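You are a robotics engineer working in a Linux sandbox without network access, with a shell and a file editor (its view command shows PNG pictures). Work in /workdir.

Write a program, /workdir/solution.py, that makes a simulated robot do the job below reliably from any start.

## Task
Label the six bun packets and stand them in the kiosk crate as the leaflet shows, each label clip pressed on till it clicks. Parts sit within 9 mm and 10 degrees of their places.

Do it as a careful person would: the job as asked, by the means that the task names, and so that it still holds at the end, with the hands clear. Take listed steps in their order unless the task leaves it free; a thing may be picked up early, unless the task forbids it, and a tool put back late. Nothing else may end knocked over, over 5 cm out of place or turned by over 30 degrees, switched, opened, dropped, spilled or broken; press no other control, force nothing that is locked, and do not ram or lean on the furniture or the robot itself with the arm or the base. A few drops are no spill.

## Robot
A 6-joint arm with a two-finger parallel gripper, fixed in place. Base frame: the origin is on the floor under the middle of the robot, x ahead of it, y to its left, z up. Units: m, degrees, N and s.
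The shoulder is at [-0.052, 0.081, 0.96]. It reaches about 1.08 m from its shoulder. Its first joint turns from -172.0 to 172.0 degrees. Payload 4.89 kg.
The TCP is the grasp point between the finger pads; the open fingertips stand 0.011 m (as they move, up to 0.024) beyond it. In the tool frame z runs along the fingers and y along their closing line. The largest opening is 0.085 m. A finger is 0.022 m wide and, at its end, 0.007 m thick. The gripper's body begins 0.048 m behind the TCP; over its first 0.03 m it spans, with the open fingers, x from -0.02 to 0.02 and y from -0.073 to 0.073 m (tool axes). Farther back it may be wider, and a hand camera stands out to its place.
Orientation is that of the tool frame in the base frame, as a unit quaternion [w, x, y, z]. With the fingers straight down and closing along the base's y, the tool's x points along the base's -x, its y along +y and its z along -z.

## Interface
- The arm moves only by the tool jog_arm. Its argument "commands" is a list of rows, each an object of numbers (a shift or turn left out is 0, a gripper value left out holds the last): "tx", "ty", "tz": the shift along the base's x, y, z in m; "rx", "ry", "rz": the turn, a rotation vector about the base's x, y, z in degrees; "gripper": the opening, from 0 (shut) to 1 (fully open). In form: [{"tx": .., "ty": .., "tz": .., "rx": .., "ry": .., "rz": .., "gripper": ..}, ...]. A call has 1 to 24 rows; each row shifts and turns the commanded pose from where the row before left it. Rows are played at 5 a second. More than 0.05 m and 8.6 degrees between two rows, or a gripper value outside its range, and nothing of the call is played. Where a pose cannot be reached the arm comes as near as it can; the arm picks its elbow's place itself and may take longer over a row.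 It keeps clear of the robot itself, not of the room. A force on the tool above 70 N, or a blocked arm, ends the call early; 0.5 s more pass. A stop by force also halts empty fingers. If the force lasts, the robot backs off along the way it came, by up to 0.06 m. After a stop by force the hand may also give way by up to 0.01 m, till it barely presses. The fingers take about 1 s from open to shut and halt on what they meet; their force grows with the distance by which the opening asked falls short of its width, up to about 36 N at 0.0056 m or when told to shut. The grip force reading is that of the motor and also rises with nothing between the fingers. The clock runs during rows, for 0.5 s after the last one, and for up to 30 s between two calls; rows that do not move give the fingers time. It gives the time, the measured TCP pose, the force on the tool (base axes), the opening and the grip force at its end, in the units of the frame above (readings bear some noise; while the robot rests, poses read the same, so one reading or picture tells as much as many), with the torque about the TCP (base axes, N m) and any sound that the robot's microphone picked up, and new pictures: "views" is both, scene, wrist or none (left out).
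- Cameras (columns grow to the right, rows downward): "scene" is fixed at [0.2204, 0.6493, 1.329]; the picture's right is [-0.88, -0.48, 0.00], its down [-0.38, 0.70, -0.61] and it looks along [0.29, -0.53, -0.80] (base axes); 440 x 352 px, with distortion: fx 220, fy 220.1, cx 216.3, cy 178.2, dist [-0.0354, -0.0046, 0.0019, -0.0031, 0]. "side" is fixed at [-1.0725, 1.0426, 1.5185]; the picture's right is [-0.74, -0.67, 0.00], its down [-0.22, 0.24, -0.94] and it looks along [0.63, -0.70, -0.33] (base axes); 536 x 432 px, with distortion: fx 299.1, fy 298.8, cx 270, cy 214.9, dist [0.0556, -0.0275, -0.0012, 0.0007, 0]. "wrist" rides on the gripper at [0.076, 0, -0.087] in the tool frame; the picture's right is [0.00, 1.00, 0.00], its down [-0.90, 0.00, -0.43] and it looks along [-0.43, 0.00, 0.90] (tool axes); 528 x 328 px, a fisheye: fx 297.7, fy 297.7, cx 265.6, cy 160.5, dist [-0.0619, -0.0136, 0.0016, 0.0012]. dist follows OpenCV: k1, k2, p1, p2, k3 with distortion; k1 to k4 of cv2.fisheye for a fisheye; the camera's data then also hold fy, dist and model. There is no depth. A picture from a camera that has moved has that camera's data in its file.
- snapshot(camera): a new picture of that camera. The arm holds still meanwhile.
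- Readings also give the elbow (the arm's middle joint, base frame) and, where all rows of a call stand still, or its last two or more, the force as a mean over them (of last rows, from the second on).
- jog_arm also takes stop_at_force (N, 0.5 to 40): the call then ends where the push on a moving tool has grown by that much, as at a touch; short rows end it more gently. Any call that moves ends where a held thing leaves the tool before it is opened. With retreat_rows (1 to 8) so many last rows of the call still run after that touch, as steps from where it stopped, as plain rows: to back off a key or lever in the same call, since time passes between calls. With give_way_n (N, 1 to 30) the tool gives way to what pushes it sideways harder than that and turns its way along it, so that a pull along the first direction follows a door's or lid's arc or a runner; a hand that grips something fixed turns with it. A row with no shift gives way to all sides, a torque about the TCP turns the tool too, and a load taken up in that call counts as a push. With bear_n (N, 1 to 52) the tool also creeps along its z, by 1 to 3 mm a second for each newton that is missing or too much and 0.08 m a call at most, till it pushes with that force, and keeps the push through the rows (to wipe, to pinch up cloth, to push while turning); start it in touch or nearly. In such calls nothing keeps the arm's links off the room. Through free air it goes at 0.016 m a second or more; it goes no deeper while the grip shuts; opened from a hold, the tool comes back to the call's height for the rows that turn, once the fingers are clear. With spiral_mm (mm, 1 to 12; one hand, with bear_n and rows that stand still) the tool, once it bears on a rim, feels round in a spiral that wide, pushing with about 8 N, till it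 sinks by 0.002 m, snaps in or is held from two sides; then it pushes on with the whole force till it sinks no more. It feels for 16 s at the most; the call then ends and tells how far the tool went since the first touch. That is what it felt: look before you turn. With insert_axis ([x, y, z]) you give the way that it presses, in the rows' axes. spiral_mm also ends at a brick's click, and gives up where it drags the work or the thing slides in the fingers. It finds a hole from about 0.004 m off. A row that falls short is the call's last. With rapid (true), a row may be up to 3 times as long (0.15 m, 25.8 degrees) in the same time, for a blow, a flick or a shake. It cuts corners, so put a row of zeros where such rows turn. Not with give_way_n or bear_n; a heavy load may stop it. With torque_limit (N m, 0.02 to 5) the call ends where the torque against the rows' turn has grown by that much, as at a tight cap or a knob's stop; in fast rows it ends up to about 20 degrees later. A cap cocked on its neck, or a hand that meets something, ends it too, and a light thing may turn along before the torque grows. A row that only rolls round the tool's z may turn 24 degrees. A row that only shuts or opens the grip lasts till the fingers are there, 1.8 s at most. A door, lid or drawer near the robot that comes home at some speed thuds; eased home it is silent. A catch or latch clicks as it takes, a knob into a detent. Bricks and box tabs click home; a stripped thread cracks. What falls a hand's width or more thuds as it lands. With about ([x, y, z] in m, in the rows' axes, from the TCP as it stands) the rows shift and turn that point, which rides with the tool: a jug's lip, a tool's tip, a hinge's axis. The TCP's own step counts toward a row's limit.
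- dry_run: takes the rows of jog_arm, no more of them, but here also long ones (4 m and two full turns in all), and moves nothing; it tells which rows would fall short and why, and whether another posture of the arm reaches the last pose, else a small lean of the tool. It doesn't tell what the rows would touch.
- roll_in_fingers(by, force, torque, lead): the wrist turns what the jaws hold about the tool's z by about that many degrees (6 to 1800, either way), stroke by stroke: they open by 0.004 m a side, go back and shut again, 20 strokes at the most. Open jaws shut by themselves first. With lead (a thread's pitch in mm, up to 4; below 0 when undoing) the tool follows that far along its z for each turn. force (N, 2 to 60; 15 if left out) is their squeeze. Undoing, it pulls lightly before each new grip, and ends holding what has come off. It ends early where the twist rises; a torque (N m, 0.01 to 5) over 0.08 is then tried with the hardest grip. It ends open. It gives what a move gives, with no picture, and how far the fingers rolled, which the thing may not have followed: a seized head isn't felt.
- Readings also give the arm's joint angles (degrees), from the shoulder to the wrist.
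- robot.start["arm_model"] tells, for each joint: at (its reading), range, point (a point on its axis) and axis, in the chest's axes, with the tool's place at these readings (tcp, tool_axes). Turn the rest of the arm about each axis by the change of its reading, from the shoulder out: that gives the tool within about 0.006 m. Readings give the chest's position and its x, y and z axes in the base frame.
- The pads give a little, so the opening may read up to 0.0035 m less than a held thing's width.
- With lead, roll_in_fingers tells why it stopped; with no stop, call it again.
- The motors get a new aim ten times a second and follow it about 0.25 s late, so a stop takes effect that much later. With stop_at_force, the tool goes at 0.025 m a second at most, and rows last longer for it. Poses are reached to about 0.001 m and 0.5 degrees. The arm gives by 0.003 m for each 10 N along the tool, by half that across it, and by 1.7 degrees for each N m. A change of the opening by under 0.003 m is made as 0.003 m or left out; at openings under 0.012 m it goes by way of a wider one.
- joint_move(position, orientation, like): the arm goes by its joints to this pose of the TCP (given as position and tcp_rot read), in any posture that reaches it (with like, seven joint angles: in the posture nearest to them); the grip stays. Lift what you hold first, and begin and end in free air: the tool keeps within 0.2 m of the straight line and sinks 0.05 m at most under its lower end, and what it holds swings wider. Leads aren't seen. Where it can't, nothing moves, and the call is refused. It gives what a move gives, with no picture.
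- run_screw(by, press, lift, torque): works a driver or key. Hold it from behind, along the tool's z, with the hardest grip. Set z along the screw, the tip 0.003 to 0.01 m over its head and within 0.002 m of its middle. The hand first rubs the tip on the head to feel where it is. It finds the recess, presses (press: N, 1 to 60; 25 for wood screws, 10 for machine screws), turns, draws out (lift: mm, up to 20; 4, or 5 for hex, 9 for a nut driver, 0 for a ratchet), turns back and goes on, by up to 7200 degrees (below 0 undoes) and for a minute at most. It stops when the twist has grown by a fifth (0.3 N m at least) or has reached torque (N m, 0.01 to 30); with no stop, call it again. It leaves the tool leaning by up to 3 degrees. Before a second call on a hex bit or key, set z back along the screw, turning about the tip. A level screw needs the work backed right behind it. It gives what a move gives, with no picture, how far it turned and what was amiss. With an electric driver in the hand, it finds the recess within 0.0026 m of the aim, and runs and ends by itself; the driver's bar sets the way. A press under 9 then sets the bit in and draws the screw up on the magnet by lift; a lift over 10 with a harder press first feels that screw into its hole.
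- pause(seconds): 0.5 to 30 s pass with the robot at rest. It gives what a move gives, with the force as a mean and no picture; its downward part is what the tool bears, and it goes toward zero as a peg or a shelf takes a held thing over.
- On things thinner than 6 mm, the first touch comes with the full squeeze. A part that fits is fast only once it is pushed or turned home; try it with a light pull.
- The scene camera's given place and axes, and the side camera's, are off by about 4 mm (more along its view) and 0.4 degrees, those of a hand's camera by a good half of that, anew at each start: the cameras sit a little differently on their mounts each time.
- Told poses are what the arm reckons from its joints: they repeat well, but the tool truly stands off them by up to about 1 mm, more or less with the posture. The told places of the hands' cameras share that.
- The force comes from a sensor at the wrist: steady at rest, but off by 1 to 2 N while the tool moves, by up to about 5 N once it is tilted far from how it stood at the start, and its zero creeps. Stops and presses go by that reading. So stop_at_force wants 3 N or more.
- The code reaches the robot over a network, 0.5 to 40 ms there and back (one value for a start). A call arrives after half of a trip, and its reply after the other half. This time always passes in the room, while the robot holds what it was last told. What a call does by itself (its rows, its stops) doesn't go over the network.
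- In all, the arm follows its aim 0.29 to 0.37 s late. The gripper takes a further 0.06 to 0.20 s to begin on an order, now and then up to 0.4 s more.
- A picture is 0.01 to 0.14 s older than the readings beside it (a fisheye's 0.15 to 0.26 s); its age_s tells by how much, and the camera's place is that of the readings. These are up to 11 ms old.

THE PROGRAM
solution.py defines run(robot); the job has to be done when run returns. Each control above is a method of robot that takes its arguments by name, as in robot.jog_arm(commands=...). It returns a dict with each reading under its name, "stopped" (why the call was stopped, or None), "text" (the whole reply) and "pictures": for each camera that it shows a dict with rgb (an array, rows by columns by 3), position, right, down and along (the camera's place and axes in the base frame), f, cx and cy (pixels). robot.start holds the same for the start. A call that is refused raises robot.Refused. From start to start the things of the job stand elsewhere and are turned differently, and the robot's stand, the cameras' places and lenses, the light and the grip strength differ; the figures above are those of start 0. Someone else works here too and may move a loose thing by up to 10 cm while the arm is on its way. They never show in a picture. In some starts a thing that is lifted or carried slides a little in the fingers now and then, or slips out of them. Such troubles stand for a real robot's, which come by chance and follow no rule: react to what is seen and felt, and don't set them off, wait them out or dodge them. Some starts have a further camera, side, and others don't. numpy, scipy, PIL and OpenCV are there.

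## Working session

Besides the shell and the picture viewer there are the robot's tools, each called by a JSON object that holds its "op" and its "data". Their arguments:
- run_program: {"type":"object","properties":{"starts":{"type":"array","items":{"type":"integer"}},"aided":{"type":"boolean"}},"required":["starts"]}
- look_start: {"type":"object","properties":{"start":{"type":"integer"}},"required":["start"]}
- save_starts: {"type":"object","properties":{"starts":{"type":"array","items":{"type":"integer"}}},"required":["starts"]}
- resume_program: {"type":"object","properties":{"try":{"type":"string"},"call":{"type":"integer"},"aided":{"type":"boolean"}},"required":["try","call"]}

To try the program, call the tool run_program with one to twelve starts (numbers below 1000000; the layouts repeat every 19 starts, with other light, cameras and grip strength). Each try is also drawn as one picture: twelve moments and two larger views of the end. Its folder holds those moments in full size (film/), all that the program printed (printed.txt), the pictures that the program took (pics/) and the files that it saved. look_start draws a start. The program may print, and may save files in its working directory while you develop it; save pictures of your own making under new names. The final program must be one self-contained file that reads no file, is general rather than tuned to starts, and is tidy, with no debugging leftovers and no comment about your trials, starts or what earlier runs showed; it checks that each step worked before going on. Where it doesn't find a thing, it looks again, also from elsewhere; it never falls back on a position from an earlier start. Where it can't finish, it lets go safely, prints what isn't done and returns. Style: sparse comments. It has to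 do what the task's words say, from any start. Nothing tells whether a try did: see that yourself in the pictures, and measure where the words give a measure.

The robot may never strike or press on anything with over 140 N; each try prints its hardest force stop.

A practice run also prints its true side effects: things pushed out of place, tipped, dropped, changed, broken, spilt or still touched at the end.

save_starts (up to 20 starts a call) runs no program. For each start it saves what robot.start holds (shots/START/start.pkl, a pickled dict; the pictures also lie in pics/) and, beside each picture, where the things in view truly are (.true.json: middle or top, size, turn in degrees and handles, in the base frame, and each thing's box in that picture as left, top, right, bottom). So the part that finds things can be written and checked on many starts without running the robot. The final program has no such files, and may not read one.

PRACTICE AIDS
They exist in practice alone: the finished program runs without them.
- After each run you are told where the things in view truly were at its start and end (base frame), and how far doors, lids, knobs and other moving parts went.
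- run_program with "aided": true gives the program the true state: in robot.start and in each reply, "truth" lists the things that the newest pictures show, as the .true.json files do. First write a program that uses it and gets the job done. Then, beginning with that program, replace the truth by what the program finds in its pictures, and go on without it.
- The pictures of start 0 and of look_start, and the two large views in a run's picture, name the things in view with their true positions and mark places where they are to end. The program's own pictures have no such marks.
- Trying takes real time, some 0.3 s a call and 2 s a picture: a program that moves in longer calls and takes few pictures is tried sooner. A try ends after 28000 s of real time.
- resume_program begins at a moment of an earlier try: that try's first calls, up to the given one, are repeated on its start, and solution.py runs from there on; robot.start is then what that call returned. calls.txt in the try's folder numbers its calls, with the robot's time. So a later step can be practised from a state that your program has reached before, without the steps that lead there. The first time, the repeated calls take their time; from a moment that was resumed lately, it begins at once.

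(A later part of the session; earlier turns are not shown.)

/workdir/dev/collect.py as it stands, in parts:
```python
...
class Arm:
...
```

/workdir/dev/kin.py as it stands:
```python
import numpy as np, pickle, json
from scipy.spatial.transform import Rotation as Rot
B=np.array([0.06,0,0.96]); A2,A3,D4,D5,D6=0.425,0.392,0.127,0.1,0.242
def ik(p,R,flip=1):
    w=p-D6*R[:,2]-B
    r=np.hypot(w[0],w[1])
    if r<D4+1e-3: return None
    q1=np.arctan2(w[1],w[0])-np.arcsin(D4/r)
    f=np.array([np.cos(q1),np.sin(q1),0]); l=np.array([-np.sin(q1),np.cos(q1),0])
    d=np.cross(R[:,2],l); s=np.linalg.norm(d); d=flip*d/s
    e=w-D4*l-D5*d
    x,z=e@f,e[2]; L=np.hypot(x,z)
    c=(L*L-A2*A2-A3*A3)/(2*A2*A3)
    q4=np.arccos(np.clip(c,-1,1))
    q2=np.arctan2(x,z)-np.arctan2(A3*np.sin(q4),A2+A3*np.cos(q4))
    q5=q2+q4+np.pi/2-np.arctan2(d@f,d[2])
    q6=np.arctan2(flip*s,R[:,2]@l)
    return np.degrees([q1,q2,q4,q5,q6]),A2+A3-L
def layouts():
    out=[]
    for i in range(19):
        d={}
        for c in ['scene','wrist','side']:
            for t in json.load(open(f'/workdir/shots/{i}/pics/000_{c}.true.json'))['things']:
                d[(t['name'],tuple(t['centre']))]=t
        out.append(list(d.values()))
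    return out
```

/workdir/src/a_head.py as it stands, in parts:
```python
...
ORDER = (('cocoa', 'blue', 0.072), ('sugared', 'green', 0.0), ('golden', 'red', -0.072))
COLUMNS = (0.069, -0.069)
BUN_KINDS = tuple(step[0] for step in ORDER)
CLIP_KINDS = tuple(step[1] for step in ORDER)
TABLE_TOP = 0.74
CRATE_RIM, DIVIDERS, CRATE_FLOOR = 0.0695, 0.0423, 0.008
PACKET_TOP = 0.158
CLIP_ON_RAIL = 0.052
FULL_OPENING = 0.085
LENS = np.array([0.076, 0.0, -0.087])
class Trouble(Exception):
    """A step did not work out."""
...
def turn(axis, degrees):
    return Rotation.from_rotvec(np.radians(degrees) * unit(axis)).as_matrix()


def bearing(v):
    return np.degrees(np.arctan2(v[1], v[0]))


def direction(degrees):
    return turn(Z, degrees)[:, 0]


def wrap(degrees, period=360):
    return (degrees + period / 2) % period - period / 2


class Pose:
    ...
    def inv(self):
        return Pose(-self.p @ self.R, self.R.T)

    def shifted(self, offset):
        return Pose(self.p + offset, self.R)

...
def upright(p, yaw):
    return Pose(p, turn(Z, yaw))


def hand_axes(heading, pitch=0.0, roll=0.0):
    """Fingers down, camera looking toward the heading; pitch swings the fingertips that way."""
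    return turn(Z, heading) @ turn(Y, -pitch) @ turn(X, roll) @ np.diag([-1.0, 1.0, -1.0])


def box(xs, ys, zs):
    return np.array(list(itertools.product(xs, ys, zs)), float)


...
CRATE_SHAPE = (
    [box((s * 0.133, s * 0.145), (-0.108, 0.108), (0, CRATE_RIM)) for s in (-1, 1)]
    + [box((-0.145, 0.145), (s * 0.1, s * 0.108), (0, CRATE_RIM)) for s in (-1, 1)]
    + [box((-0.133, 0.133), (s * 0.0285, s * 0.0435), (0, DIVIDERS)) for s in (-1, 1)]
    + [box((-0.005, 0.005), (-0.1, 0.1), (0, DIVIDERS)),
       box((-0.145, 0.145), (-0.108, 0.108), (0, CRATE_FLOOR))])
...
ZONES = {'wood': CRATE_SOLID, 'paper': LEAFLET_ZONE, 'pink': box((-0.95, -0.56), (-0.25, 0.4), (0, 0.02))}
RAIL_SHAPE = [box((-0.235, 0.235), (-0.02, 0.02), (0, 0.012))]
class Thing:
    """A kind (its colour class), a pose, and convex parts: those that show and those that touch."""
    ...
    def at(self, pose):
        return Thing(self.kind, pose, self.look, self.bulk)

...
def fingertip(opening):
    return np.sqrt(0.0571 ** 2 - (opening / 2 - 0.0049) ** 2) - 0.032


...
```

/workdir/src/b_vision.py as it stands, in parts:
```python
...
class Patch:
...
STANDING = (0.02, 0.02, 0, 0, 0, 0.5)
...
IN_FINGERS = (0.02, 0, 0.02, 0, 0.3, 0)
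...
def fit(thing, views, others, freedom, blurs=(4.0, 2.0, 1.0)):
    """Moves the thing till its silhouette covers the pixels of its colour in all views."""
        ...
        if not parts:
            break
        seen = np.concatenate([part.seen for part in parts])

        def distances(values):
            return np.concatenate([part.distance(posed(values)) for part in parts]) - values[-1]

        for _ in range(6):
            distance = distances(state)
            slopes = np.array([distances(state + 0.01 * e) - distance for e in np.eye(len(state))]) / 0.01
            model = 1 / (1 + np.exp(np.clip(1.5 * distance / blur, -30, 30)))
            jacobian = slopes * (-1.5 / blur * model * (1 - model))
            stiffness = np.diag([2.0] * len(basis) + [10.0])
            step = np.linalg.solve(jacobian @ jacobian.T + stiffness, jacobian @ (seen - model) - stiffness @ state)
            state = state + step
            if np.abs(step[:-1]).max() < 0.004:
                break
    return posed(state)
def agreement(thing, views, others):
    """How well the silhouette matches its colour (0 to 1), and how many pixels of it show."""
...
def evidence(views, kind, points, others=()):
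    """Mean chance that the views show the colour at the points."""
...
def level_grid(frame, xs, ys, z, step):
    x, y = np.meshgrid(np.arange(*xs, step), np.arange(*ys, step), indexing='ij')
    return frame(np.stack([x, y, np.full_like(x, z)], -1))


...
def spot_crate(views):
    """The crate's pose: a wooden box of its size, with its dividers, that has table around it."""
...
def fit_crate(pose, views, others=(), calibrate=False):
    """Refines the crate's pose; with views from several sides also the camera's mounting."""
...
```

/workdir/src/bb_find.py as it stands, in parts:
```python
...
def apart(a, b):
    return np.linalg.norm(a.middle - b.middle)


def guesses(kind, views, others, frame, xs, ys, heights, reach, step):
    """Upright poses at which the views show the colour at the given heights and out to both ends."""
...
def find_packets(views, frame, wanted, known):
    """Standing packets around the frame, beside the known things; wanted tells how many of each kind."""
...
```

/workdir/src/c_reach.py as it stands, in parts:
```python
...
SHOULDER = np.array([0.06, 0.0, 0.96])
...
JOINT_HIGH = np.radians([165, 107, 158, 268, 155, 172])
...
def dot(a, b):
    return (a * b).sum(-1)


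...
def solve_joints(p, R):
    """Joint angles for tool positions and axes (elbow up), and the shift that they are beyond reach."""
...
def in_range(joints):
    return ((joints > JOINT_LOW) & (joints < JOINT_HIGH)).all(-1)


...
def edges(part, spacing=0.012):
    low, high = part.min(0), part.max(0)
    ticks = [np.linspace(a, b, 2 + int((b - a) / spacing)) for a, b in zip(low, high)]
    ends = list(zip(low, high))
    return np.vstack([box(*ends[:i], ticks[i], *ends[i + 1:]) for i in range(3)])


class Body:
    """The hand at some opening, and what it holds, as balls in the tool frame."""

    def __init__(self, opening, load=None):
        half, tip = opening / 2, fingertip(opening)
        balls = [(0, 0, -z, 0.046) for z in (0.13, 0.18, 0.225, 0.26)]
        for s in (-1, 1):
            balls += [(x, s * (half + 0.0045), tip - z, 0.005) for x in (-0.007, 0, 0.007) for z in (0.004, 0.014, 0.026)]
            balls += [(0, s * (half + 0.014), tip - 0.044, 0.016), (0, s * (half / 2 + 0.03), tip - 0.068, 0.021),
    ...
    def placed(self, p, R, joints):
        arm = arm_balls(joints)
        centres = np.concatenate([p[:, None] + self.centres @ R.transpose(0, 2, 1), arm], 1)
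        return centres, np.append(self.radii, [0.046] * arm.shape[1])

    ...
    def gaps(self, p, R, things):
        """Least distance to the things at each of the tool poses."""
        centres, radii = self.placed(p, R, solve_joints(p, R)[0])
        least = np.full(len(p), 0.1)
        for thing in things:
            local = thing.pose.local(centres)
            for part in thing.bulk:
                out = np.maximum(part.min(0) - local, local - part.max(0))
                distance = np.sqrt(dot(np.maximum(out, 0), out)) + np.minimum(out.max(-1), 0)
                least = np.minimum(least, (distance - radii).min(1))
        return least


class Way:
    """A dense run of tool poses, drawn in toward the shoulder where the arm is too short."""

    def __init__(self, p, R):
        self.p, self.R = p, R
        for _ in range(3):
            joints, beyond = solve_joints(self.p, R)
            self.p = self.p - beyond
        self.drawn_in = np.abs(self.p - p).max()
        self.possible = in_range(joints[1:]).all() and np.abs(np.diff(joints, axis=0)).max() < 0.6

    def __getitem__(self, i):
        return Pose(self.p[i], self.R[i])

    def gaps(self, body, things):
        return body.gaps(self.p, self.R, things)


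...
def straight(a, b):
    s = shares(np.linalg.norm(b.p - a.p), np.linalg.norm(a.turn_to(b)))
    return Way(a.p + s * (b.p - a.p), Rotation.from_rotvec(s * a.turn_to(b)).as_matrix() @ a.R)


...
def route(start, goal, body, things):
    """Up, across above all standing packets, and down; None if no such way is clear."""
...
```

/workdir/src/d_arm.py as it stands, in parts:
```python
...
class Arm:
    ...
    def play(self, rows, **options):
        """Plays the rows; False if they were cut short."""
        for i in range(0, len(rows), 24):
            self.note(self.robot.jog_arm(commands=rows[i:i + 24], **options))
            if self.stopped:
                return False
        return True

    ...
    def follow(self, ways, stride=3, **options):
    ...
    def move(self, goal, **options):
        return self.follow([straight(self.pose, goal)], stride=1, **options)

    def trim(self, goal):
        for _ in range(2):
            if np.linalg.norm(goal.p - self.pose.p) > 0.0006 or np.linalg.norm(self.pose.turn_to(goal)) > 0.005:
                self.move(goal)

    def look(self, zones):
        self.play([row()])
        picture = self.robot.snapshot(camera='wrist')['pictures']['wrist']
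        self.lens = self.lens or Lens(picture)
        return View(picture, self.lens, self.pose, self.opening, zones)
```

```bash
cd /workdir && cat >> src/bb_find.py <<'EOF'


def find_clips(views, frame, known):
    """Clips that stand on the rail in front of the crate."""
    found = []
    for kind in CLIP_KINDS:
        for pose in guesses(kind, views, known, frame, (-0.5, 0.42), (-0.36, 0.0), (0.027, 0.048), 0.022, 0.004):
            clip = fit(Thing(kind, pose.shifted(CLIP_ON_RAIL * Z)), views, known, STANDING)
            if agreement(clip, views, known)[0] > 0.75 and all(apart(clip, other) > 0.04 for other in found):
                found.append(clip.at(facing(clip.pose, frame)))
    return found


def facing(pose, frame):
    """The pose or its half turn, whichever has its x along the frame's."""
    return pose if pose.R[:, 0] @ frame.R[:, 0] > 0 else pose @ HALF_TURN


EOF
python3 - <<'EOF'
s=open('/workdir/src/a_head.py').read()
s=s.replace('''def hand_axes(''','''HALF_TURN = upright((0, 0, 0), 180)


def hand_axes(''')
open('/workdir/src/a_head.py','w').write(s)
EOF
cat > src/e_plan.py <<'EOF'
# ---------------------------------------------------------------- choosing grips

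NARROW, WIDE = 0.034, 0.07
HOVER = 0.045


def top_grip(top, depth, pitch, offset=0.0, heading=0.0):
    """Tool pose for a pinch of a thin upright part, in that part's frame."""
    axes = hand_axes(heading, pitch)
    tips = np.array([offset, 0, top - depth + 0.009 * abs(np.sin(np.radians(pitch)))])
    return Pose(tips - fingertip(0.003) * axes[:, 2], axes)


def fin_grip(pitch, offset, skew=0.0):
    return top_grip(PACKET_TOP, 0.024, pitch, offset, skew)


def rate(poses, body, things, rise):
    """A cost for each tool pose: it should be well clear of things and able to rise straight up."""
    p, R = np.array([pose.p for pose in poses]), np.array([pose.R for pose in poses])
    joints, beyond = solve_joints(p, R)
    usable = in_range(joints) & ~beyond.any(1) & (np.abs(joints[:, 5]) < JOINT_HIGH[5] - 0.05)
    costs = np.full(len(p), np.inf)
    p, R = p[usable], R[usable]
    gaps = body.gaps(p, R, things)
    drawn_in = np.linalg.norm(solve_joints(p + rise * Z, R)[1], axis=1)
    costs[usable] = np.where(gaps > 0.004, 1500 * np.maximum(0.014 - gaps, 0) + 400 * drawn_in, np.inf)
    return costs


def ranked(costs, count):
    order = np.argsort(costs, axis=None)[:count]
    return [np.unravel_index(i, costs.shape) for i in order if np.isfinite(costs.flat[i])]


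class Transfer:
    """Where the hand takes a thing, how it then holds it, and where it sets it down."""

    def __init__(self, thing, pick, grip, place, opening, cost):
        self.thing, self.pick, self.grip, self.place = thing, pick, grip, place
        self.opening, self.cost = opening, cost
        self.load = thing.at(grip.inv())

    def clear(self, others, rise):
        hover, above = self.pick.shifted(HOVER * Z), (self.place @ self.grip).shifted(rise * Z)
        down, into = straight(hover, self.pick), straight(above, self.place @ self.grip)
        return (down.possible and into.possible and into.drawn_in < 0.0005
                and down.gaps(Body(self.opening), others + [self.thing]).min() > 0.003
                and route(self.pick, above, Body(0.005, self.load), others) is not None)


def plan_into_cell(packet, cell, others):
    """Straight from the table into the cell, with as little tilt as reach and neighbours allow."""
    kinds = list(itertools.product(range(-35, 36, 5), (0, -0.015, 0.015)))
    grips = [fin_grip(*kind) for kind in kinds]
    starts, ends = (packet.pose, packet.pose @ HALF_TURN), (cell, cell @ HALF_TURN)
    picks = [rate([start @ grip for grip in grips], Body(NARROW), others + [packet], 0.06) for start in starts]
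    places = [rate([end @ grip for grip in grips], Body(NARROW), others, 0.1) for end in ends]
    costs = np.array(picks)[:, None] + places + [abs(pitch) * 0.5 + abs(offset) * 500 for pitch, offset in kinds]
    for i, j, k in ranked(costs, 25):
        plan = Transfer(packet, starts[i] @ grips[k], grips[k], ends[j], NARROW, costs[i, j, k])
        if plan.clear(others, CELL_RISE):
            return plan
    return None


def plan_aside(packet, spots, others):
    """To a free spot nearer by. Where the fin can't be reached squarely, the shutting fingers turn it."""
    kinds = list(itertools.product(range(-60, 61, 5), (0, -0.015, 0.015, -0.03, 0.03), range(-56, 57, 4)))
    starts = (packet.pose, packet.pose @ HALF_TURN)
    picks = [[start @ fin_grip(*kind) for kind in kinds] for start in starts]
    costs = np.array([rate(poses, Body(WIDE), others + [packet], 0.06) for poses in picks])
    costs += [abs(pitch) * 0.25 + abs(offset) * 300 + abs(skew) for pitch, offset, skew in kinds]
    for i, k in ranked(costs, 60):
        grip = fin_grip(*kinds[k][:2])
        load = packet.at(grip.inv())
        if Body(0.003, load).gaps(picks[i][k].p[None], picks[i][k].R[None], others)[0] < swept_gap(packet, others):
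            continue
        ends = [spot @ flip for spot, _ in spots for flip in (Pose(), HALF_TURN)]
        rated = rate([end @ grip for end in ends], Body(NARROW), others, 0.1) + np.repeat([c for _, c in spots], 2)
        for (j,) in ranked(rated, 4):
            plan = Transfer(packet, picks[i][k], grip, ends[j], WIDE, costs[i, k])
            if plan.clear(others, HOVER):
                return plan
    return None


def swept_gap(packet, others):
    """The gap that a packet has to keep as it turns: a little less than it has now, or 5 mm."""
    corners = packet.pose(np.vstack([edges(part) for part in packet.bulk]))
    return min(0.005, distances(corners, others).min() - 0.008)


def plan_clip(clip, seat, others):
    """The clip keeps the side that faces the front."""
    kinds = list(itertools.product(range(-35, 36, 5), (0, -0.01, 0.01), (0, 180)))
    grips = [top_grip(0, 0.019, *kind) for kind in kinds]
    costs = (rate([clip.pose @ grip for grip in grips], Body(NARROW), others, 0.06)
             + rate([seat @ grip for grip in grips], Body(NARROW), others, 0.06)
             + [abs(pitch) * 0.5 + abs(offset) * 900 for pitch, offset, _ in kinds])
    for (k,) in ranked(costs, 25):
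        plan = Transfer(clip, clip.pose @ grips[k], grips[k], seat, NARROW, costs[k])
        if plan.clear(others, HOVER):
            return plan
    return None


EOF
python3 - <<'EOF'
s=open('/workdir/src/c_reach.py').read()
old=s[s.index('        least = np.full(len(p), 0.1)'):s.index('class Way')]
s=s.replace(old,'''        return (distances(centres, things) - radii).min(1)


''')
s=s.replace('class Body:','''def distances(points, things):
    least = np.full(points.shape[:-1], 0.2)
    for thing in things:
        local = thing.pose.local(points)
        for part in thing.bulk:
            out = np.maximum(part.min(0) - local, local - part.max(0))
            least = np.minimum(least, np.sqrt(dot(np.maximum(out, 0), out)) + np.minimum(out.max(-1), 0))
    return least


class Body:''')
open('/workdir/src/c_reach.py','w').write(s)
s=open('/workdir/src/e_plan.py').read()
s=s.replace("HOVER = 0.045\n","HOVER, CELL_RISE = 0.045, 0.075\n")
open('/workdir/src/e_plan.py','w').write(s)
s=open('/workdir/src/b_vision.py').read()
s=s.replace("def distances(values)","def offsets(values)").replace("distance = distances(state)","distance = offsets(state)").replace("[distances(state + 0.01","[offsets(state + 0.01")
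open('/workdir/src/b_vision.py','w').write(s)
EOF
cat > src/f_job.py <<'EOF'
# ---------------------------------------------------------------- the job

# Camera positions about the crate, with the heading relative to its y and the pitch.
SURVEY = (((0.08, -0.14, 0.38), 40, 5), ((0.12, -0.2, 0.41), -15, 20), ((0.0, -0.2, 0.41), 0, 8),
          ((-0.05, -0.3, 0.31), 0, 0), ((-0.28, -0.2, 0.41), 0, 15), ((-0.15, -0.08, 0.38), -70, 5))


def fixtures(crate):
    """Room kept free for the leaflet, the tray rack and the label feeder."""
    leaflet = crate @ Pose((0, 0.18, 0), turn(X, -35))
    return [Thing('paper', leaflet, [box((-0.28, 0.28), (0, 0.1), (0, 0.35))]),
            Thing('grey', crate, [box((0.4, 1.0), (0.02, 0.7), (-0.5, 1.2)),
                                  box((-0.61, -0.46), (-0.125, 0.025), (0, 0.08))])]


class Job:
    def __init__(self, robot):
        self.arm = Arm(robot)
        self.crate, self.load = None, None
        self.fixtures, self.rail, self.packets, self.clips = [], [], [], []
        self.placed, self.labelled = {}, {}
        self.zones, self.views = {}, []

    def things(self, *without):
        things = [self.crate, *self.rail, *self.packets, *self.clips, *self.placed.values(), *self.labelled.values()]
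        return [thing for thing in things if thing and thing not in without]

    def obstacles(self, *without):
        return self.things(*without) + self.fixtures

    def cell(self, key):
        return self.crate.pose @ Pose((*key, CRATE_FLOOR))

    # ---- looking

    def go(self, goal):
        ways = route(self.arm.pose, goal, Body(self.arm.opening, self.load), self.obstacles())
        if ways is None:
            raise Trouble('no clear way')
        if not self.arm.follow(ways) or np.linalg.norm(self.arm.pose.p - ways[-1].p[-1]) > 0.01:
            raise Trouble('the arm did not arrive')

    def look_from(self, eye, heading, pitch):
        axes = hand_axes(heading, pitch)
        self.go(Pose(eye - axes @ LENS, axes))
        return self.arm.look(self.zones)

    def look_at_crate(self, eye, heading, pitch):
        return self.look_from(self.crate.pose(eye), self.crate.pose.yaw + 90 + heading, pitch)

    def locate_crate(self):
        views = []
        for heading in (55, 15, 90, -25, 35, 125, -60):
            views.append(self.look_from(0.42 * direction(heading) + 1.22 * Z, heading, 22))
            pose = spot_crate(views) if len(views) > 1 else None
            if pose:
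                self.crate = Thing('wood', pose, CRATE_SHAPE)
                self.fixtures = fixtures(pose)
                self.zones = {name: pose(corners) for name, corners in ZONES.items()}
                return
        raise Trouble('the crate is not in sight')

    def survey(self):
        self.arm.grip(FULL_OPENING)
        views = self.views = [self.look_at_crate(*place) for place in SURVEY]
        first = not self.rail
        pose, _, _ = fit_crate(self.crate.pose, views, self.things(self.crate), calibrate=first)
        self.crate = self.crate.at(pose)
        known = [self.crate, *self.placed.values(), *self.labelled.values()]
        self.clips = find_clips(views, pose, known)
        if self.clips:
            spots = np.array([clip.pose.p for clip in self.clips])
            along = upright((*spots.mean(0)[:2], TABLE_TOP), bearing(sum(clip.pose.R[:, 0] for clip in self.clips)))
            self.rail = self.rail or [Thing('cocoa', along, RAIL_SHAPE, RAIL_SHAPE)]
        wanted = [kind for kind, _, y in ORDER for x in COLUMNS if (x, y) not in self.placed]
        self.packets = find_packets(views, pose, wanted, known + self.rail + self.clips)

    def check(self, thing, view):
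        """The standing thing's pose by a fresh view; Trouble if it is not where it was."""
        others = self.things(thing)
        now = fit(thing, [view], others, STANDING)
        if agreement(now, [view], others)[0] < 0.45 or apart(now, thing) > 0.012:
            raise Trouble(f'a {thing.kind} thing has moved')
        return now.pose

    def free_spots(self, packet):
        """Places on the bare table within easy reach, each with a cost."""
        grid = level_grid(self.crate.pose, (-0.7, 0.4), (-0.3, 0.35), 0, 0.01)
        bare = ndimage.uniform_filter(evidence(self.views, 'table', grid, self.things()), 15)
        grid, bare = grid[::2, ::2].reshape(-1, 3), bare[::2, ::2].ravel()
        room = np.min([distances(grid + z * Z, self.obstacles(packet)) for z in (0.01, 0.05)], 0)
        far = np.linalg.norm((grid - SHOULDER)[:, :2], axis=1)
        costs = 500 * np.maximum(0.11 - room, 0) + 40 * (1 - bare) + 200 * np.maximum(far - 0.83, 0)
        costs[(room < 0.075) | (bare < 0.7) | (far > 0.93)] = np.inf
        return [(upright(grid[i], bearing(grid[i] - SHOULDER) + angle), costs[i] + abs(angle) * 0.05)
                for i in ranked(costs, 60) for angle in (-30, 0, 30)]

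    # ---- handling

    def take(self, plan, widths):
        """Looks once more from just above, pinches the thing and lifts it a little."""
        arm, thing = self.arm, plan.thing
        arm.grip(plan.opening)
        self.go(plan.pick.shifted(HOVER * Z))
        pose = self.check(thing, arm.look(self.zones))
        pick = pose @ thing.pose.inv() @ plan.pick
        thing.pose = pose
        arm.move(pick.shifted(HOVER * Z))
        if not arm.move(pick, stop_at_force=5):
            arm.move(arm.pose.shifted(HOVER * Z))
            raise Trouble('the fingers met something')
        arm.trim(pick)
        arm.grip(0)
        if not widths[0] < arm.opening < widths[1]:
            arm.grip(plan.opening)
            raise Trouble('the grip missed')
        self.load = plan.load
        self.packets = [other for other in self.packets if other is not thing]
        self.clips = [other for other in self.clips if other is not thing]

    def held(self, view):
        """The load's pose in the fingers, as the view shows it."""
        seen = fit(self.load.at(view.hand @ self.load.pose), [view], [], IN_FINGERS)
        return view.hand.inv() @ seen.pose

    def lower(self, depth, force=4):
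        """Straight down till a touch; returns how far the tool went."""
        top, steps = self.arm.pose.p[2], int(np.ceil(depth / 0.003))
        self.arm.play([row(-depth / steps * Z)] * steps, stop_at_force=force)
        return top - self.arm.pose.p[2]

    def let_go(self):
        thing = self.load.at(self.arm.pose @ self.load.pose)
        self.arm.grip(0.026)
        self.load = None
        self.arm.move(self.arm.pose.shifted(HOVER * Z))
        return thing

    def set_down(self, place, rise):
        goal = place @ self.load.pose.inv()
        self.arm.trim(goal.shifted(rise * Z))
        if self.lower(rise + 0.012) < rise - 0.007:
            raise Trouble('the packet did not go all the way down')
        packet = self.let_go()
        return packet.at(upright((*packet.pose.p[:2], place.p[2]), packet.pose.yaw))

    def set_aside(self, packet):
        plan = plan_aside(packet, self.free_spots(packet), self.obstacles(packet))
        if plan:
            self.take(plan, FIN_WIDTHS)
            self.go((plan.place @ plan.grip).shifted(HOVER * Z))
            self.held(self.arm.look(self.zones))
            self.packets.append(self.set_down(plan.place, HOVER))
        return bool(plan)

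    def fill(self, key, kind):
        for _ in range(3):
            mine = [packet for packet in self.packets if packet.kind == kind]
            plans = [plan_into_cell(packet, self.cell(key), self.obstacles(packet)) for packet in mine]
            if any(plans):
                break
            if not any(self.set_aside(packet) for packet in mine):
                raise Trouble(f'no {kind} packet can be reached')
        plan = min(filter(None, plans), key=lambda plan: plan.cost)
        self.take(plan, FIN_WIDTHS)
        self.go((plan.place @ plan.grip).shifted(CELL_RISE * Z))
        self.held(self.arm.look(self.zones))
        packet = self.set_down(plan.place, CELL_RISE)
        self.placed[key] = packet.at(facing(packet.pose, self.crate.pose))

    def push(self, limit):
        """Presses down in small steps till the click, the force or the clip's sliding; then eases off."""
        arm, depth, clicked = self.arm, 0.0, False
        top, rest = arm.pose.p[2], arm.force[2]
        while not clicked and arm.force[2] - rest < limit and top - arm.pose.p[2] < 0.008 and depth < 0.04:
            arm.play([row(-0.003 * Z), row(), row()])
            depth, clicked = depth + 0.003, 'snap' in arm.text or 'click' in arm.text
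        arm.play([row((depth - top + arm.pose.p[2]) * Z), row()])
        return clicked

    def label(self, key, kind):
        arm, packet = self.arm, self.placed[key]
        view = self.look_at_crate((key[0] / 2, key[1] - 0.19, 0.29), 0, 12)
        packet.pose = self.check(packet, view)
        seat = packet.pose @ Pose((0, 0, CLIP_HOME))
        plans = [plan_clip(clip, seat, self.obstacles(clip)) for clip in self.clips if clip.kind == kind]
        if not any(plans):
            raise Trouble(f'no {kind} clip can be reached')
        plan = min(filter(None, plans), key=lambda plan: plan.cost)
        self.take(plan, CLIP_WIDTHS)
        home = seat @ plan.grip
        self.go(home.shifted(HOVER * Z))
        self.held(arm.look(self.zones))
        arm.trim(home.shifted(HOVER * Z))
        if self.lower(HOVER - 0.004) < HOVER - 0.008:
            raise Trouble('the clip did not go over the fin')
        for shift in (0, 0.003, -0.003, 0.006, -0.006, 0.009, -0.009):
            arm.trim(home.shifted(shift * seat.R[:, 0] + 0.004 * Z))
            if self.push(24):
                self.labelled[key] = self.let_go()
                return
        raise Trouble('the clip did not click')

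    def work(self):
        self.locate_crate()
        self.survey()
        for packet in sorted(self.packets, key=lambda packet: np.linalg.norm(packet.pose.p - SHOULDER)):
            y = ORDER[BUN_KINDS.index(packet.kind)][2]
            if not any(plan_into_cell(packet, self.cell((x, y)), self.obstacles(packet)) for x in COLUMNS):
                self.set_aside(packet)
        for buns, colour, y in ORDER:
            for x in COLUMNS:
                self.fill((x, y), buns)
            for x in COLUMNS:
                self.label((x, y), colour)
        self.look_at_crate(*SURVEY[2])


def run(robot):
    try:
        Job(robot).work()
    except Trouble as trouble:
        print('Not done:', trouble)
EOF
sed -i 's/^CLIP_ON_RAIL = 0.052/CLIP_ON_RAIL, CLIP_HOME = 0.052, 0.16\nFIN_WIDTHS, CLIP_WIDTHS = (0.0009, 0.005), (0.004, 0.012)/' src/a_head.py
cat > dev/t18.py <<'EOF'
from L import *
from kin import layouts
import sys
CR={}
for i in range(10):
    T=pickle.load(open(f'/workdir/runs/009_start{i}/truth.pkl','rb')); CR[i]=things(T)
Ls=layouts()
for i in range(19):
    th=CR.get(i) or things([t for t in Ls[i] if 'size' in t])
    cr=[t for t in th if t.kind=='wood']
    if not cr: print(i,'no crate'); continue
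    cr=cr[0]; fx=fixtures(cr.pose); t0=time.time(); out=[]
    for p in [t for t in th if t.kind in BUN_KINDS and t.look is not RAIL_SHAPE]:
        y=ORDER[BUN_KINDS.index(p.kind)][2]; others=[t for t in th if t is not p]+fx
        pl=[plan_into_cell(p,cr.pose@Pose((x,y,CRATE_FLOOR)),others) for x in COLUMNS]
        s=f'{p.kind[:3]} '+'/'.join(f'{Pose(R=q.grip.R@np.diag([-1,1,-1])).tilt:.0f}' if q else '-' for q in pl)
        if not any(pl):
            grid=level_grid(cr.pose,(-0.6,0.28),(-0.18,0.3),0,0.02).reshape(-1,3)
            room=np.min([distances(grid+z*Z,others) for z in (0.01,0.05)],0); far=np.linalg.norm((grid-SHOULDER)[:,:2],axis=1)
            costs=500*np.maximum(0.11-room,0)+200*np.maximum(far-0.83,0); costs[(room<0.075)|(far>0.93)]=np.inf
            spots=[(upright(grid[k],bearing(grid[k]-SHOULDER)+a),costs[k]) for k in ranked(costs,60) for a in (-30,0,30)]
            q=plan_aside(p,spots,others)
            s+=f' ASIDE n={len(spots)//3} '+(f'tilt {Pose(R=q.grip.R@np.diag([-1,1,-1])).tilt:.0f} skew {wrap((q.pick@q.load.pose).yaw-p.pose.yaw,180):.0f} cam {"low" if q.pick.R[2,0]<0 else "top"}' if q else 'NONE')
        out.append(s)
    print(i,round(time.time()-t0,1),' | '.join(out))
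EOF
cd dev && python3 t18.py
```

```text
0 2.4 gol 35/35 | gol -/- ASIDE n=44 tilt 50 skew 24 cam top | sug -/- ASIDE n=44 tilt 60 skew -20 cam low | sug 0/0 | coc 20/0 | coc 20/0
1 1.5 gol 0/0 | gol 10/10 | sug -/- ASIDE n=53 tilt 55 skew 0 cam top | sug 0/0 | coc 5/0 | coc 25/25
2 1.2 gol 0/0 | gol 0/0 | sug 35/35 | sug 0/0 | coc 20/0 | coc 20/20
3 1.3 gol 0/0 | gol 5/5 | sug 35/35 | sug 0/0 | coc 10/0 | coc 25/25
4 1.4 gol 0/0 | gol 0/0 | sug -/- ASIDE n=31 tilt 50 skew -16 cam low | sug 0/0 | coc 35/35 | coc 35/35
5 1.3 gol 0/0 | gol 0/0 | sug 20/20 | sug 0/0 | coc 0/0 | coc 0/0
6 1.3 gol 0/0 | gol 0/0 | sug 35/35 | sug 0/0 | coc 0/0 | coc 0/0
7 2.1 gol 0/0 | gol 0/0 | sug -/- ASIDE n=42 tilt 50 skew -4 cam top | sug 0/0 | coc 20/0 | coc -/- ASIDE n=42 NONE
8 1.4 gol 0/0 | gol 5/5 | sug -/- ASIDE n=60 tilt 50 skew 8 cam low | sug 0/0 | coc 15/0 | coc 25/25
9 1.6 gol 0/0 | gol 20/20 | sug -/- ASIDE n=58 tilt 45 skew 4 cam top | sug 0/0 | coc 10/0 | coc 20/20
10 1.8 gol 0/0 | gol 0/0 | sug -/- ASIDE n=47 tilt 50 skew -8 cam top | sug 0/0 | coc 5/0 | coc 15/15
11 1.7 gol 0/0 | gol 0/0 | sug -/- ASIDE n=60 tilt 55 skew -8 cam top | sug 0/0 | coc 0/0 | coc 15/15
12 1.5 gol 0/0 | gol -/- ASIDE n=60 tilt 60 skew 8 cam top | sug 35/35 | sug 0/0 | coc 15/0 | coc 20/20
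13 no crate
14 1.1 gol 0/0 | gol 0/0 | sug 10/10 | sug 0/0 | coc 0/0 | coc 0/0
15 no crate
16 no crate
17 no crate
18 no crate
```

```bash
cd /workdir && cat > dev/z_debug.py <<'EOF'


# ======== DEBUG (development only)
import pickle as _pk, time as _tm
np.set_printoptions(precision=4, suppress=True, linewidth=200)
_LOG = open('log.txt', 'w'); _N = [0]; _TRUTH = [None]; _T = [0]; _JOB = [None]
def _log(*a): print(f'[{_T[0]:.0f}]', *a, file=_LOG, flush=True)
_std = ('time','position','tcp_rot','wrist_force','mean force','torque','grip_w','grasp_f','joint','elbow','chest','truth','picture')
_note = Arm.note
def _n(self, reply):
    _note(self, reply); _T[0] = reply.get('time', 0)
    extra = [l for l in self.text.split('\n') if l and not l.startswith(_std)]
    if extra or self.stopped: _log('   reply', self.stopped, extra[:3], self.pose.p, self.force)
Arm.note = _n
class _R:
    def __init__(s, r): s.r = r; s.start = r.start
    def jog_arm(s, **k): return s.r.jog_arm(**k)
    def snapshot(s, **k):
        r = s.r.snapshot(**k); s.pic = r['pictures'][k['camera']]; _TRUTH[0] = r.get('truth'); return r
    def __getattr__(s, n): return getattr(s.r, n)
_look = Arm.look
def _l(self, zones):
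    v = _look(self, zones); _N[0] += 1; j = _JOB[0]
    pz = lambda t: (t.kind, t.pose.p, t.pose.R, 'rail' if t in j.rail else '')
    _pk.dump(dict(pic=self.robot.pic, p=self.pose.p, R=self.pose.R, opening=self.opening, truth=_TRUTH[0], zones=zones,
                  mount=(self.lens.mount.p, self.lens.mount.R), cast=self.lens.cast, things=[pz(t) for t in j.things()], load=pz(j.load) if j.load else None), open(f'v{_N[0]:03d}.pkl', 'wb'))
    _log('   view', _N[0]); return v
Arm.look = _l
def _true(kind, pose):
    c = pose([0, 0, 0.079 if kind in BUN_KINDS else -0.015])
    ts = [t for t in _TRUTH[0] or [] if t['name'].startswith(kind) and ('packet' in t['name'] or 'clip' in t['name'])]
    if not ts: return ''
    t = min(ts, key=lambda t: np.linalg.norm(t['centre'] - c))
    return f"true-est {((t['centre'] - c) @ pose.R * 1000).round(1)} yaw {wrap(t['yaw'] - pose.yaw, 180):.1f} tilt {t['tilt']}/{pose.tilt:.1f}"
def _d(a):
    if isinstance(a, Thing): return f'{a.kind}@{a.pose.p.round(3)}'
    if isinstance(a, Transfer): return f'{_d(a.thing)} tilt {Pose(R=a.grip.R @ np.diag([-1, 1, -1])).tilt:.0f} off {a.grip.p[0]:.3f} skew {wrap((a.pick @ a.load.pose).yaw - a.thing.pose.yaw, 180):.0f} cost {a.cost:.0f}'
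    if isinstance(a, Pose): return str(a.p.round(4))
    if isinstance(a, View): return 'view'
    return str(a)
def _wrap(name, after=None):
    f = getattr(Job, name, None)
    if f is None: return
    def g(self, *a, **k):
        _JOB[0] = self; _log(name, *map(_d, a))
        try: r = f(self, *a, **k)
        except Trouble as e: _log('  !!', name, e); raise
        if after: _log('  ->', name, after(self, r, *a))
        return r
    setattr(Job, name, g)
def _held(j, r, v, *a):
    d = j.load.pose.inv() @ r
    return f'dev {(d.p*1000).round(1)} top {((d([0,0,.15])-[0,0,.15])*1000).round(1) if j.load.kind in BUN_KINDS else ""} rot {Rotation.from_matrix(d.R).as_rotvec(degrees=True).round(1)} | nominal: {_true(j.load.kind, v.hand @ j.load.pose)} | F {j.arm.force}'
for _nm, _af in dict(locate_crate=None, survey=lambda j, r: f'{len(j.packets)} packets {len(j.clips)} clips crate {j.crate.pose.p} {j.crate.pose.yaw:.1f} mount {j.arm.lens.mount.p}',
                     check=lambda j, r, t, *a: f'moved {((r.p - t.pose.p) @ r.R * 1000).round(1)} {wrap(r.yaw - t.pose.yaw):.1f} {_true(t.kind, r)}',
                     take=lambda j, r, *a: f'width {j.arm.opening} F {j.arm.force}', held=_held, lower=lambda j, r, *a: f'{r:.4f} F {j.arm.force}',
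                     set_aside=lambda j, r, *a: r, fill=None, label=None, push=lambda j, r, *a: f'{r} z {j.arm.pose.p[2]} F {j.arm.force}').items():
    _wrap(_nm, _af)
_run = run
def run(robot):
    _run(_R(robot)); _log('end')
EOF
cat > dev/mk.py <<'EOF'
import glob,sys
src=''.join(open(f).read() for f in sorted(glob.glob('/workdir/src/*.py')))
if 'final' not in sys.argv: src+=open('/workdir/dev/z_debug.py').read()
for a in sys.argv[1:]:
    if a.endswith('.py'): src+=open(a).read()
open('/workdir/solution.py','w').write(src); compile(src,'solution.py','exec'); print(len(src.splitlines()),'lines')
EOF
python3 dev/mk.py
```

```text
1203 lines
```

{"op": "run_program", "data": {"starts": [14], "aided": true}}

```text
start 14: the program ran to its end; ended at 312 s after 174 calls; force stops 0; side effects: clip sugared is still touched; kiosk sugared is still touched; picture: runs/010_start14/film.png
truly, at the start (base frame, m): golden bun packet middle [0.691, 0.596, 0.819], turned 111.0 degrees; golden bun packet middle [0.856, -0.004, 0.819], turned -81.0 degrees; sugared bun packet middle [0.962, 0.175, 0.819], turned -18.0 degrees; sugared bun packet middle [0.511, 0.498, 0.819], turned -48.0 degrees; cocoa bun packet middle [0.555, 0.377, 0.819], turned -124.0 degrees; cocoa bun packet middle [0.892, 0.09, 0.819], turned -47.0 degrees; red label clip middle [0.7, 0.003, 0.777], turned -43.0 degrees; red label clip middle [0.532, 0.157, 0.777], turned -43.0 degrees; green label clip middle [0.476, 0.208, 0.777], turned -43.0 degrees; green label clip middle [0.644, 0.054, 0.777], turned -43.0 degrees; blue label clip middle [0.588, 0.106, 0.777], turned -43.0 degrees; blue label clip middle [0.756, -0.049, 0.777], turned -43.0 degrees; red sticker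 middle [0.281, 0.564, 0.815], turned -45.0 degrees; label feeder middle [0.315, 0.598, 0.777], turned -45.0 degrees; gift box right inner wall middle [0.187, 0.655, 0.741], turned to 0.0 degrees (shut 90.0, open 0.0); wooden kiosk crate middle [0.728, 0.255, 0.776], turned -45.0 degrees
truly, at the end (base frame, m): golden bun packet middle [0.388, 0.395, 0.819], turned 51.0 degrees; golden bun packet middle [0.856, -0.004, 0.819], turned -81.0 degrees; sugared bun packet middle [0.68, 0.304, 0.827], turned -45.0 degrees; sugared bun packet middle [0.778, 0.207, 0.826], turned -46.0 degrees; cocoa bun packet middle [0.73, 0.353, 0.827], turned 134.0 degrees; cocoa bun packet middle [0.832, 0.257, 0.827], turned -43.0 degrees; red label clip middle [0.7, 0.003, 0.777], turned -43.0 degrees; red label clip middle [0.532, 0.157, 0.777], turned -43.0 degrees; green label clip middle [0.783, 0.211, 0.908], turned -47.0 degrees; green label clip middle [0.644, 0.054, 0.777], turned -43.0 degrees; blue label clip middle [0.832, 0.257, 0.893], turned -44.0 degrees; blue label clip middle [0.73, 0.353, 0.893], turned -47.0 degrees; wooden kiosk crate middle [0.728, 0.255, 0.776], turned -45.0 degrees; label rail middle [0.616, 0.08, 0.765], turned -43.0 degrees; leaflet middle [0.956, 0.45, 0.873], turned -45.0 degrees
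truly, parts that move: gift box right inner wall turns from 90 (shut) to 0 (open) degrees: 0 at the start, 0 to 0 on the way, 0 at the end; gift box right wall top turns from 90 (shut) to 0 (open) degrees: 0 at the start, 0 to 0 on the way, 0 at the end
Not done: the clip did not go over the fin
```

```bash
cd /workdir && cut -c1-230 runs/010_start14/log.txt | grep -v '   view'
```

```text
[0] locate_crate
[8] survey
[32]   -> survey 6 packets 6 clips crate [0.7287 0.2548 0.7401] -45.1 mount [-0.0016 -0.0006 -0.0006]
[32] set_aside golden@[0.691 0.595 0.74 ]
[32] take golden@[0.691 0.595 0.74 ] tilt 0 off 0.000 skew 4 cost 4 (0.0009, 0.005)
[48] check golden@[0.691 0.595 0.74 ] view
[48]   -> check moved [3.  0.3 0. ] -1.4 true-est [-1.9 -0.6 -0.1] yaw 2.2 tilt 0/0.0
[56]   -> take width 0.0021 F [-0.11 -0.25  0.11]
[62] held view
[62]   -> held dev [ 2.4 -0.   0.6] top [-0.7 -0.   0.5] rot [-0.  -1.2  0. ] | nominal: true-est [ 2.1  0.1 -0. ] yaw 0.4 tilt 0/0.0 | F [-0.42  0.37 -0.45]
[62] lower 0.056999999999999995
[66]    reply stopped in row 18: the force on the tool changed by as much as was asked; the commanded pose now lies on the row's line, as far along as the tool got ["stopped in row 18: the force on the tool changed by as much as w
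[66]   -> lower 0.0454 F [0.2 1.1 1.1]
[70]   -> set_aside True
[70] fill (0.069, 0.072) cocoa
[70] take cocoa@[0.892 0.09  0.74 ] tilt 0 off 0.000 skew 0 cost 2 (0.0009, 0.005)
[78] check cocoa@[0.892 0.09  0.74 ] view
[78]   -> check moved [0.5 0.  0. ] -0.4 true-est [-0.  -0.1 -0.1] yaw 0.5 tilt 0/0.0
[83]   -> take width 0.0021 F [0.13 0.64 1.03]
[88] held view
[88]   -> held dev [ -0.8  -0.  -16.4] top [ 14.5  -0.  -17.1] rot [0.  5.9 0. ] | nominal: true-est [ 0.2 -0.2  0.1] yaw -0.5 tilt 0/0.4 | F [ 0.14  0.27 -1.05]
[90] lower 0.087
[97]    reply stopped in row 4: the force on the tool changed by as much as was asked; the commanded pose now lies on the row's line, as far along as the tool got ["stopped in row 4: the force on the tool changed by as much as was
[97]   -> lower 0.0757 F [-0.1  0.7  0.9]
[100] fill (-0.069, 0.072) cocoa
[100] take cocoa@[0.556 0.376 0.74 ] tilt 0 off 0.000 skew 0 cost 2 (0.0009, 0.005)
[107] check cocoa@[0.556 0.376 0.74 ] view
[107]   -> check moved [-0.2  0.7  0. ] -0.6 true-est [ 0.3  0.1 -0.1] yaw 0.3 tilt 0/0.0
[113]   -> take width 0.0021 F [0.15 0.25 0.02]
[121] held view
[121]   -> held dev [-3.5  0.  -8.5] top [ 9.7  0.  -9.1] rot [ 0.   5.1 -0. ] | nominal: true-est [-0.4 -0.  -0.1] yaw 0.0 tilt 0/0.2 | F [-0.1   0.65 -0.06]
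[123] lower 0.087
[130]    reply stopped in row 4: the force on the tool changed by as much as was asked; the commanded pose now lies on the row's line, as far along as the tool got ["stopped in row 4: the force on the tool changed by as much as wa
[130]   -> lower 0.0760 F [0.1 0.2 1.4]
[133] label (0.069, 0.072) blue
[139] check cocoa@[0.828 0.257 0.748] view
[139]   -> check moved [0.3 2.3 0. ] 1.2 true-est [ 0.2 -1.9 -0.1] yaw -1.0 tilt 0/0.0
[139] take blue@[0.589 0.106 0.792] tilt 0 off 0.000 skew 0 cost 0 (0.004, 0.012)
[146] check blue@[0.589 0.106 0.792] view
[146]   -> check moved [-1.9 -0.2  0. ] 0.4 true-est [ 1.3  0.  -0.1] yaw -0.7 tilt 0/0.0
[154]   -> take width 0.0084 F [-0.28  0.85  0.36]
[159] held view
[159]   -> held dev [-2.8  0.  -2.9] top  rot [-0.  -1.9 -0. ] | nominal: true-est [ 1.5 -0.1  0.1] yaw -0.1 tilt 1/0.1 | F [0.81 0.79 0.35]
[162] lower 0.040999999999999995
[165]   -> lower 0.0402 F [ 0.  -0.3  0.4]
[167] push 24
[171]    reply None ['heard: snap'] [0.8307 0.2585 0.9141] [-1.08 -0.27 10.86]
[172]   -> push True z 0.9142 F [ 0.1 -0.6  1.2]
[175] label (-0.069, 0.072) blue
[181] check cocoa@[0.73  0.354 0.748] view
[181]   -> check moved [-0.  -0.7  0. ] -2.3 true-est [ 0.2  0.3 -0.1] yaw 2.3 tilt 0/0.0
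[181] take blue@[ 0.757 -0.049  0.792] tilt 0 off 0.000 skew 0 cost 0 (0.004, 0.012)
[189] check blue@[ 0.757 -0.049  0.792] view
[189]   -> check moved [-2.  -0.3  0. ] 0.2 true-est [ 1.1 -0.4 -0.1] yaw -0.6 tilt 0/0.0
[194]   -> take width 0.0084 F [0.09 0.34 0.55]
[200] held view
[200]   -> held dev [-4.3  0.  -5.2] top  rot [-0.  -0.7  0. ] | nominal: true-est [ 1.6 -0.1  0.3] yaw 0.3 tilt 1/0.3 | F [0.66 0.4  0.04]
[203] lower 0.040999999999999995
[206]   -> lower 0.0405 F [-0.1  0.5  0.4]
[207] push 24
[211]    reply None ['heard: snap'] [0.7293 0.3544 0.9145] [-0.72  0.32 10.61]
[212]   -> push True z 0.9145 F [0.1 0.  1.1]
[215] fill (0.069, 0.0) sugared
[215] take sugared@[0.512 0.498 0.74 ] tilt 0 off 0.000 skew 0 cost 2 (0.0009, 0.005)
[225] check sugared@[0.512 0.498 0.74 ] view
[225]   -> check moved [ 0.6 -0.9  0. ] 1.0 true-est [-1.2 -0.5 -0.1] yaw 1.2 tilt 0/0.0
[233]   -> take width 0.0021 F [-0.75  0.01  0.44]
[240] held view
[240]   -> held dev [-7.1  0.  10.8] top [-4.6  0.  10.7] rot [-0.   0.9  0. ] | nominal: true-est [-0.5  0.   0.1] yaw 0.4 tilt 0/0.3 | F [-0.1  -0.23 -0.97]
[242] lower 0.087
[248]    reply stopped in row 4: the force on the tool changed by as much as was asked; the commanded pose now lies on the row's line, as far along as the tool got ["stopped in row 4: the force on the tool changed by as much as wa
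[248]   -> lower 0.0748 F [-0.1  0.2  0.8]
[252] fill (-0.069, 0.0) sugared
[252] take sugared@[0.961 0.176 0.74 ] tilt 10 off -0.004 skew 0 cost 7 (0.0009, 0.005)
[257] check sugared@[0.961 0.176 0.74 ] view
[257]   -> check moved [ 0.5 -0.1  0. ] 1.1 true-est [ 0.3 -0.7 -0.1] yaw 1.3 tilt 0/0.0
[264]   -> take width 0.0021 F [0.1  0.55 0.06]
[270] held view
[270]   -> held dev [-2.6  0.   8.7] top [-3.3  0.   8.7] rot [-0.  -0.3 -0. ] | nominal: true-est [ 0.1 -0.2 -0.5] yaw -0.0 tilt 1/0.2 | F [-0.6   0.56 -0.74]
[273] lower 0.087
[280]    reply stopped in row 4: the force on the tool changed by as much as was asked; the commanded pose now lies on the row's line, as far along as the tool got ["stopped in row 4: the force on the tool changed by as much as wa
[280]   -> lower 0.0751 F [-0.9  0.8 -0.3]
[283] label (0.069, 0.0) green
[288] check sugared@[0.779 0.206 0.748] view
[288]   -> check moved [-2.4  6.7  0. ] -1.4 true-est [ 0.1 -7.1 -0.1] yaw 1.4 tilt 0/0.0
[288] take green@[0.476 0.209 0.792] tilt 0 off 0.000 skew 0 cost 0 (0.004, 0.012)
[296] check green@[0.476 0.209 0.792] view
[296]   -> check moved [-1.4 -0.1  0. ] 0.1 true-est [ 1.7 -0.8 -0.1] yaw -0.5 tilt 0/0.0
[301]   -> take width 0.0084 F [-0.46  0.67  0.91]
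[307] held view
[307]   -> held dev [ 4.1 -0.   2.3] top  rot [ 0.  -7.6 -0. ] | nominal: true-est [2.4 0.1 0.2] yaw 0.1 tilt 1/0.3 | F [-0.11  0.4   0.08]
[309] lower 0.040999999999999995
[312]    reply stopped in row 14: the force on the tool changed by as much as was asked; the commanded pose now lies on the row's line, as far along as the tool got ["stopped in row 14: the force on the tool changed by as much as 
[312]   -> lower 0.0297 F [-1.  -0.2  2.5]
[312]   !! label the clip did not go over the fin
[312] end
```

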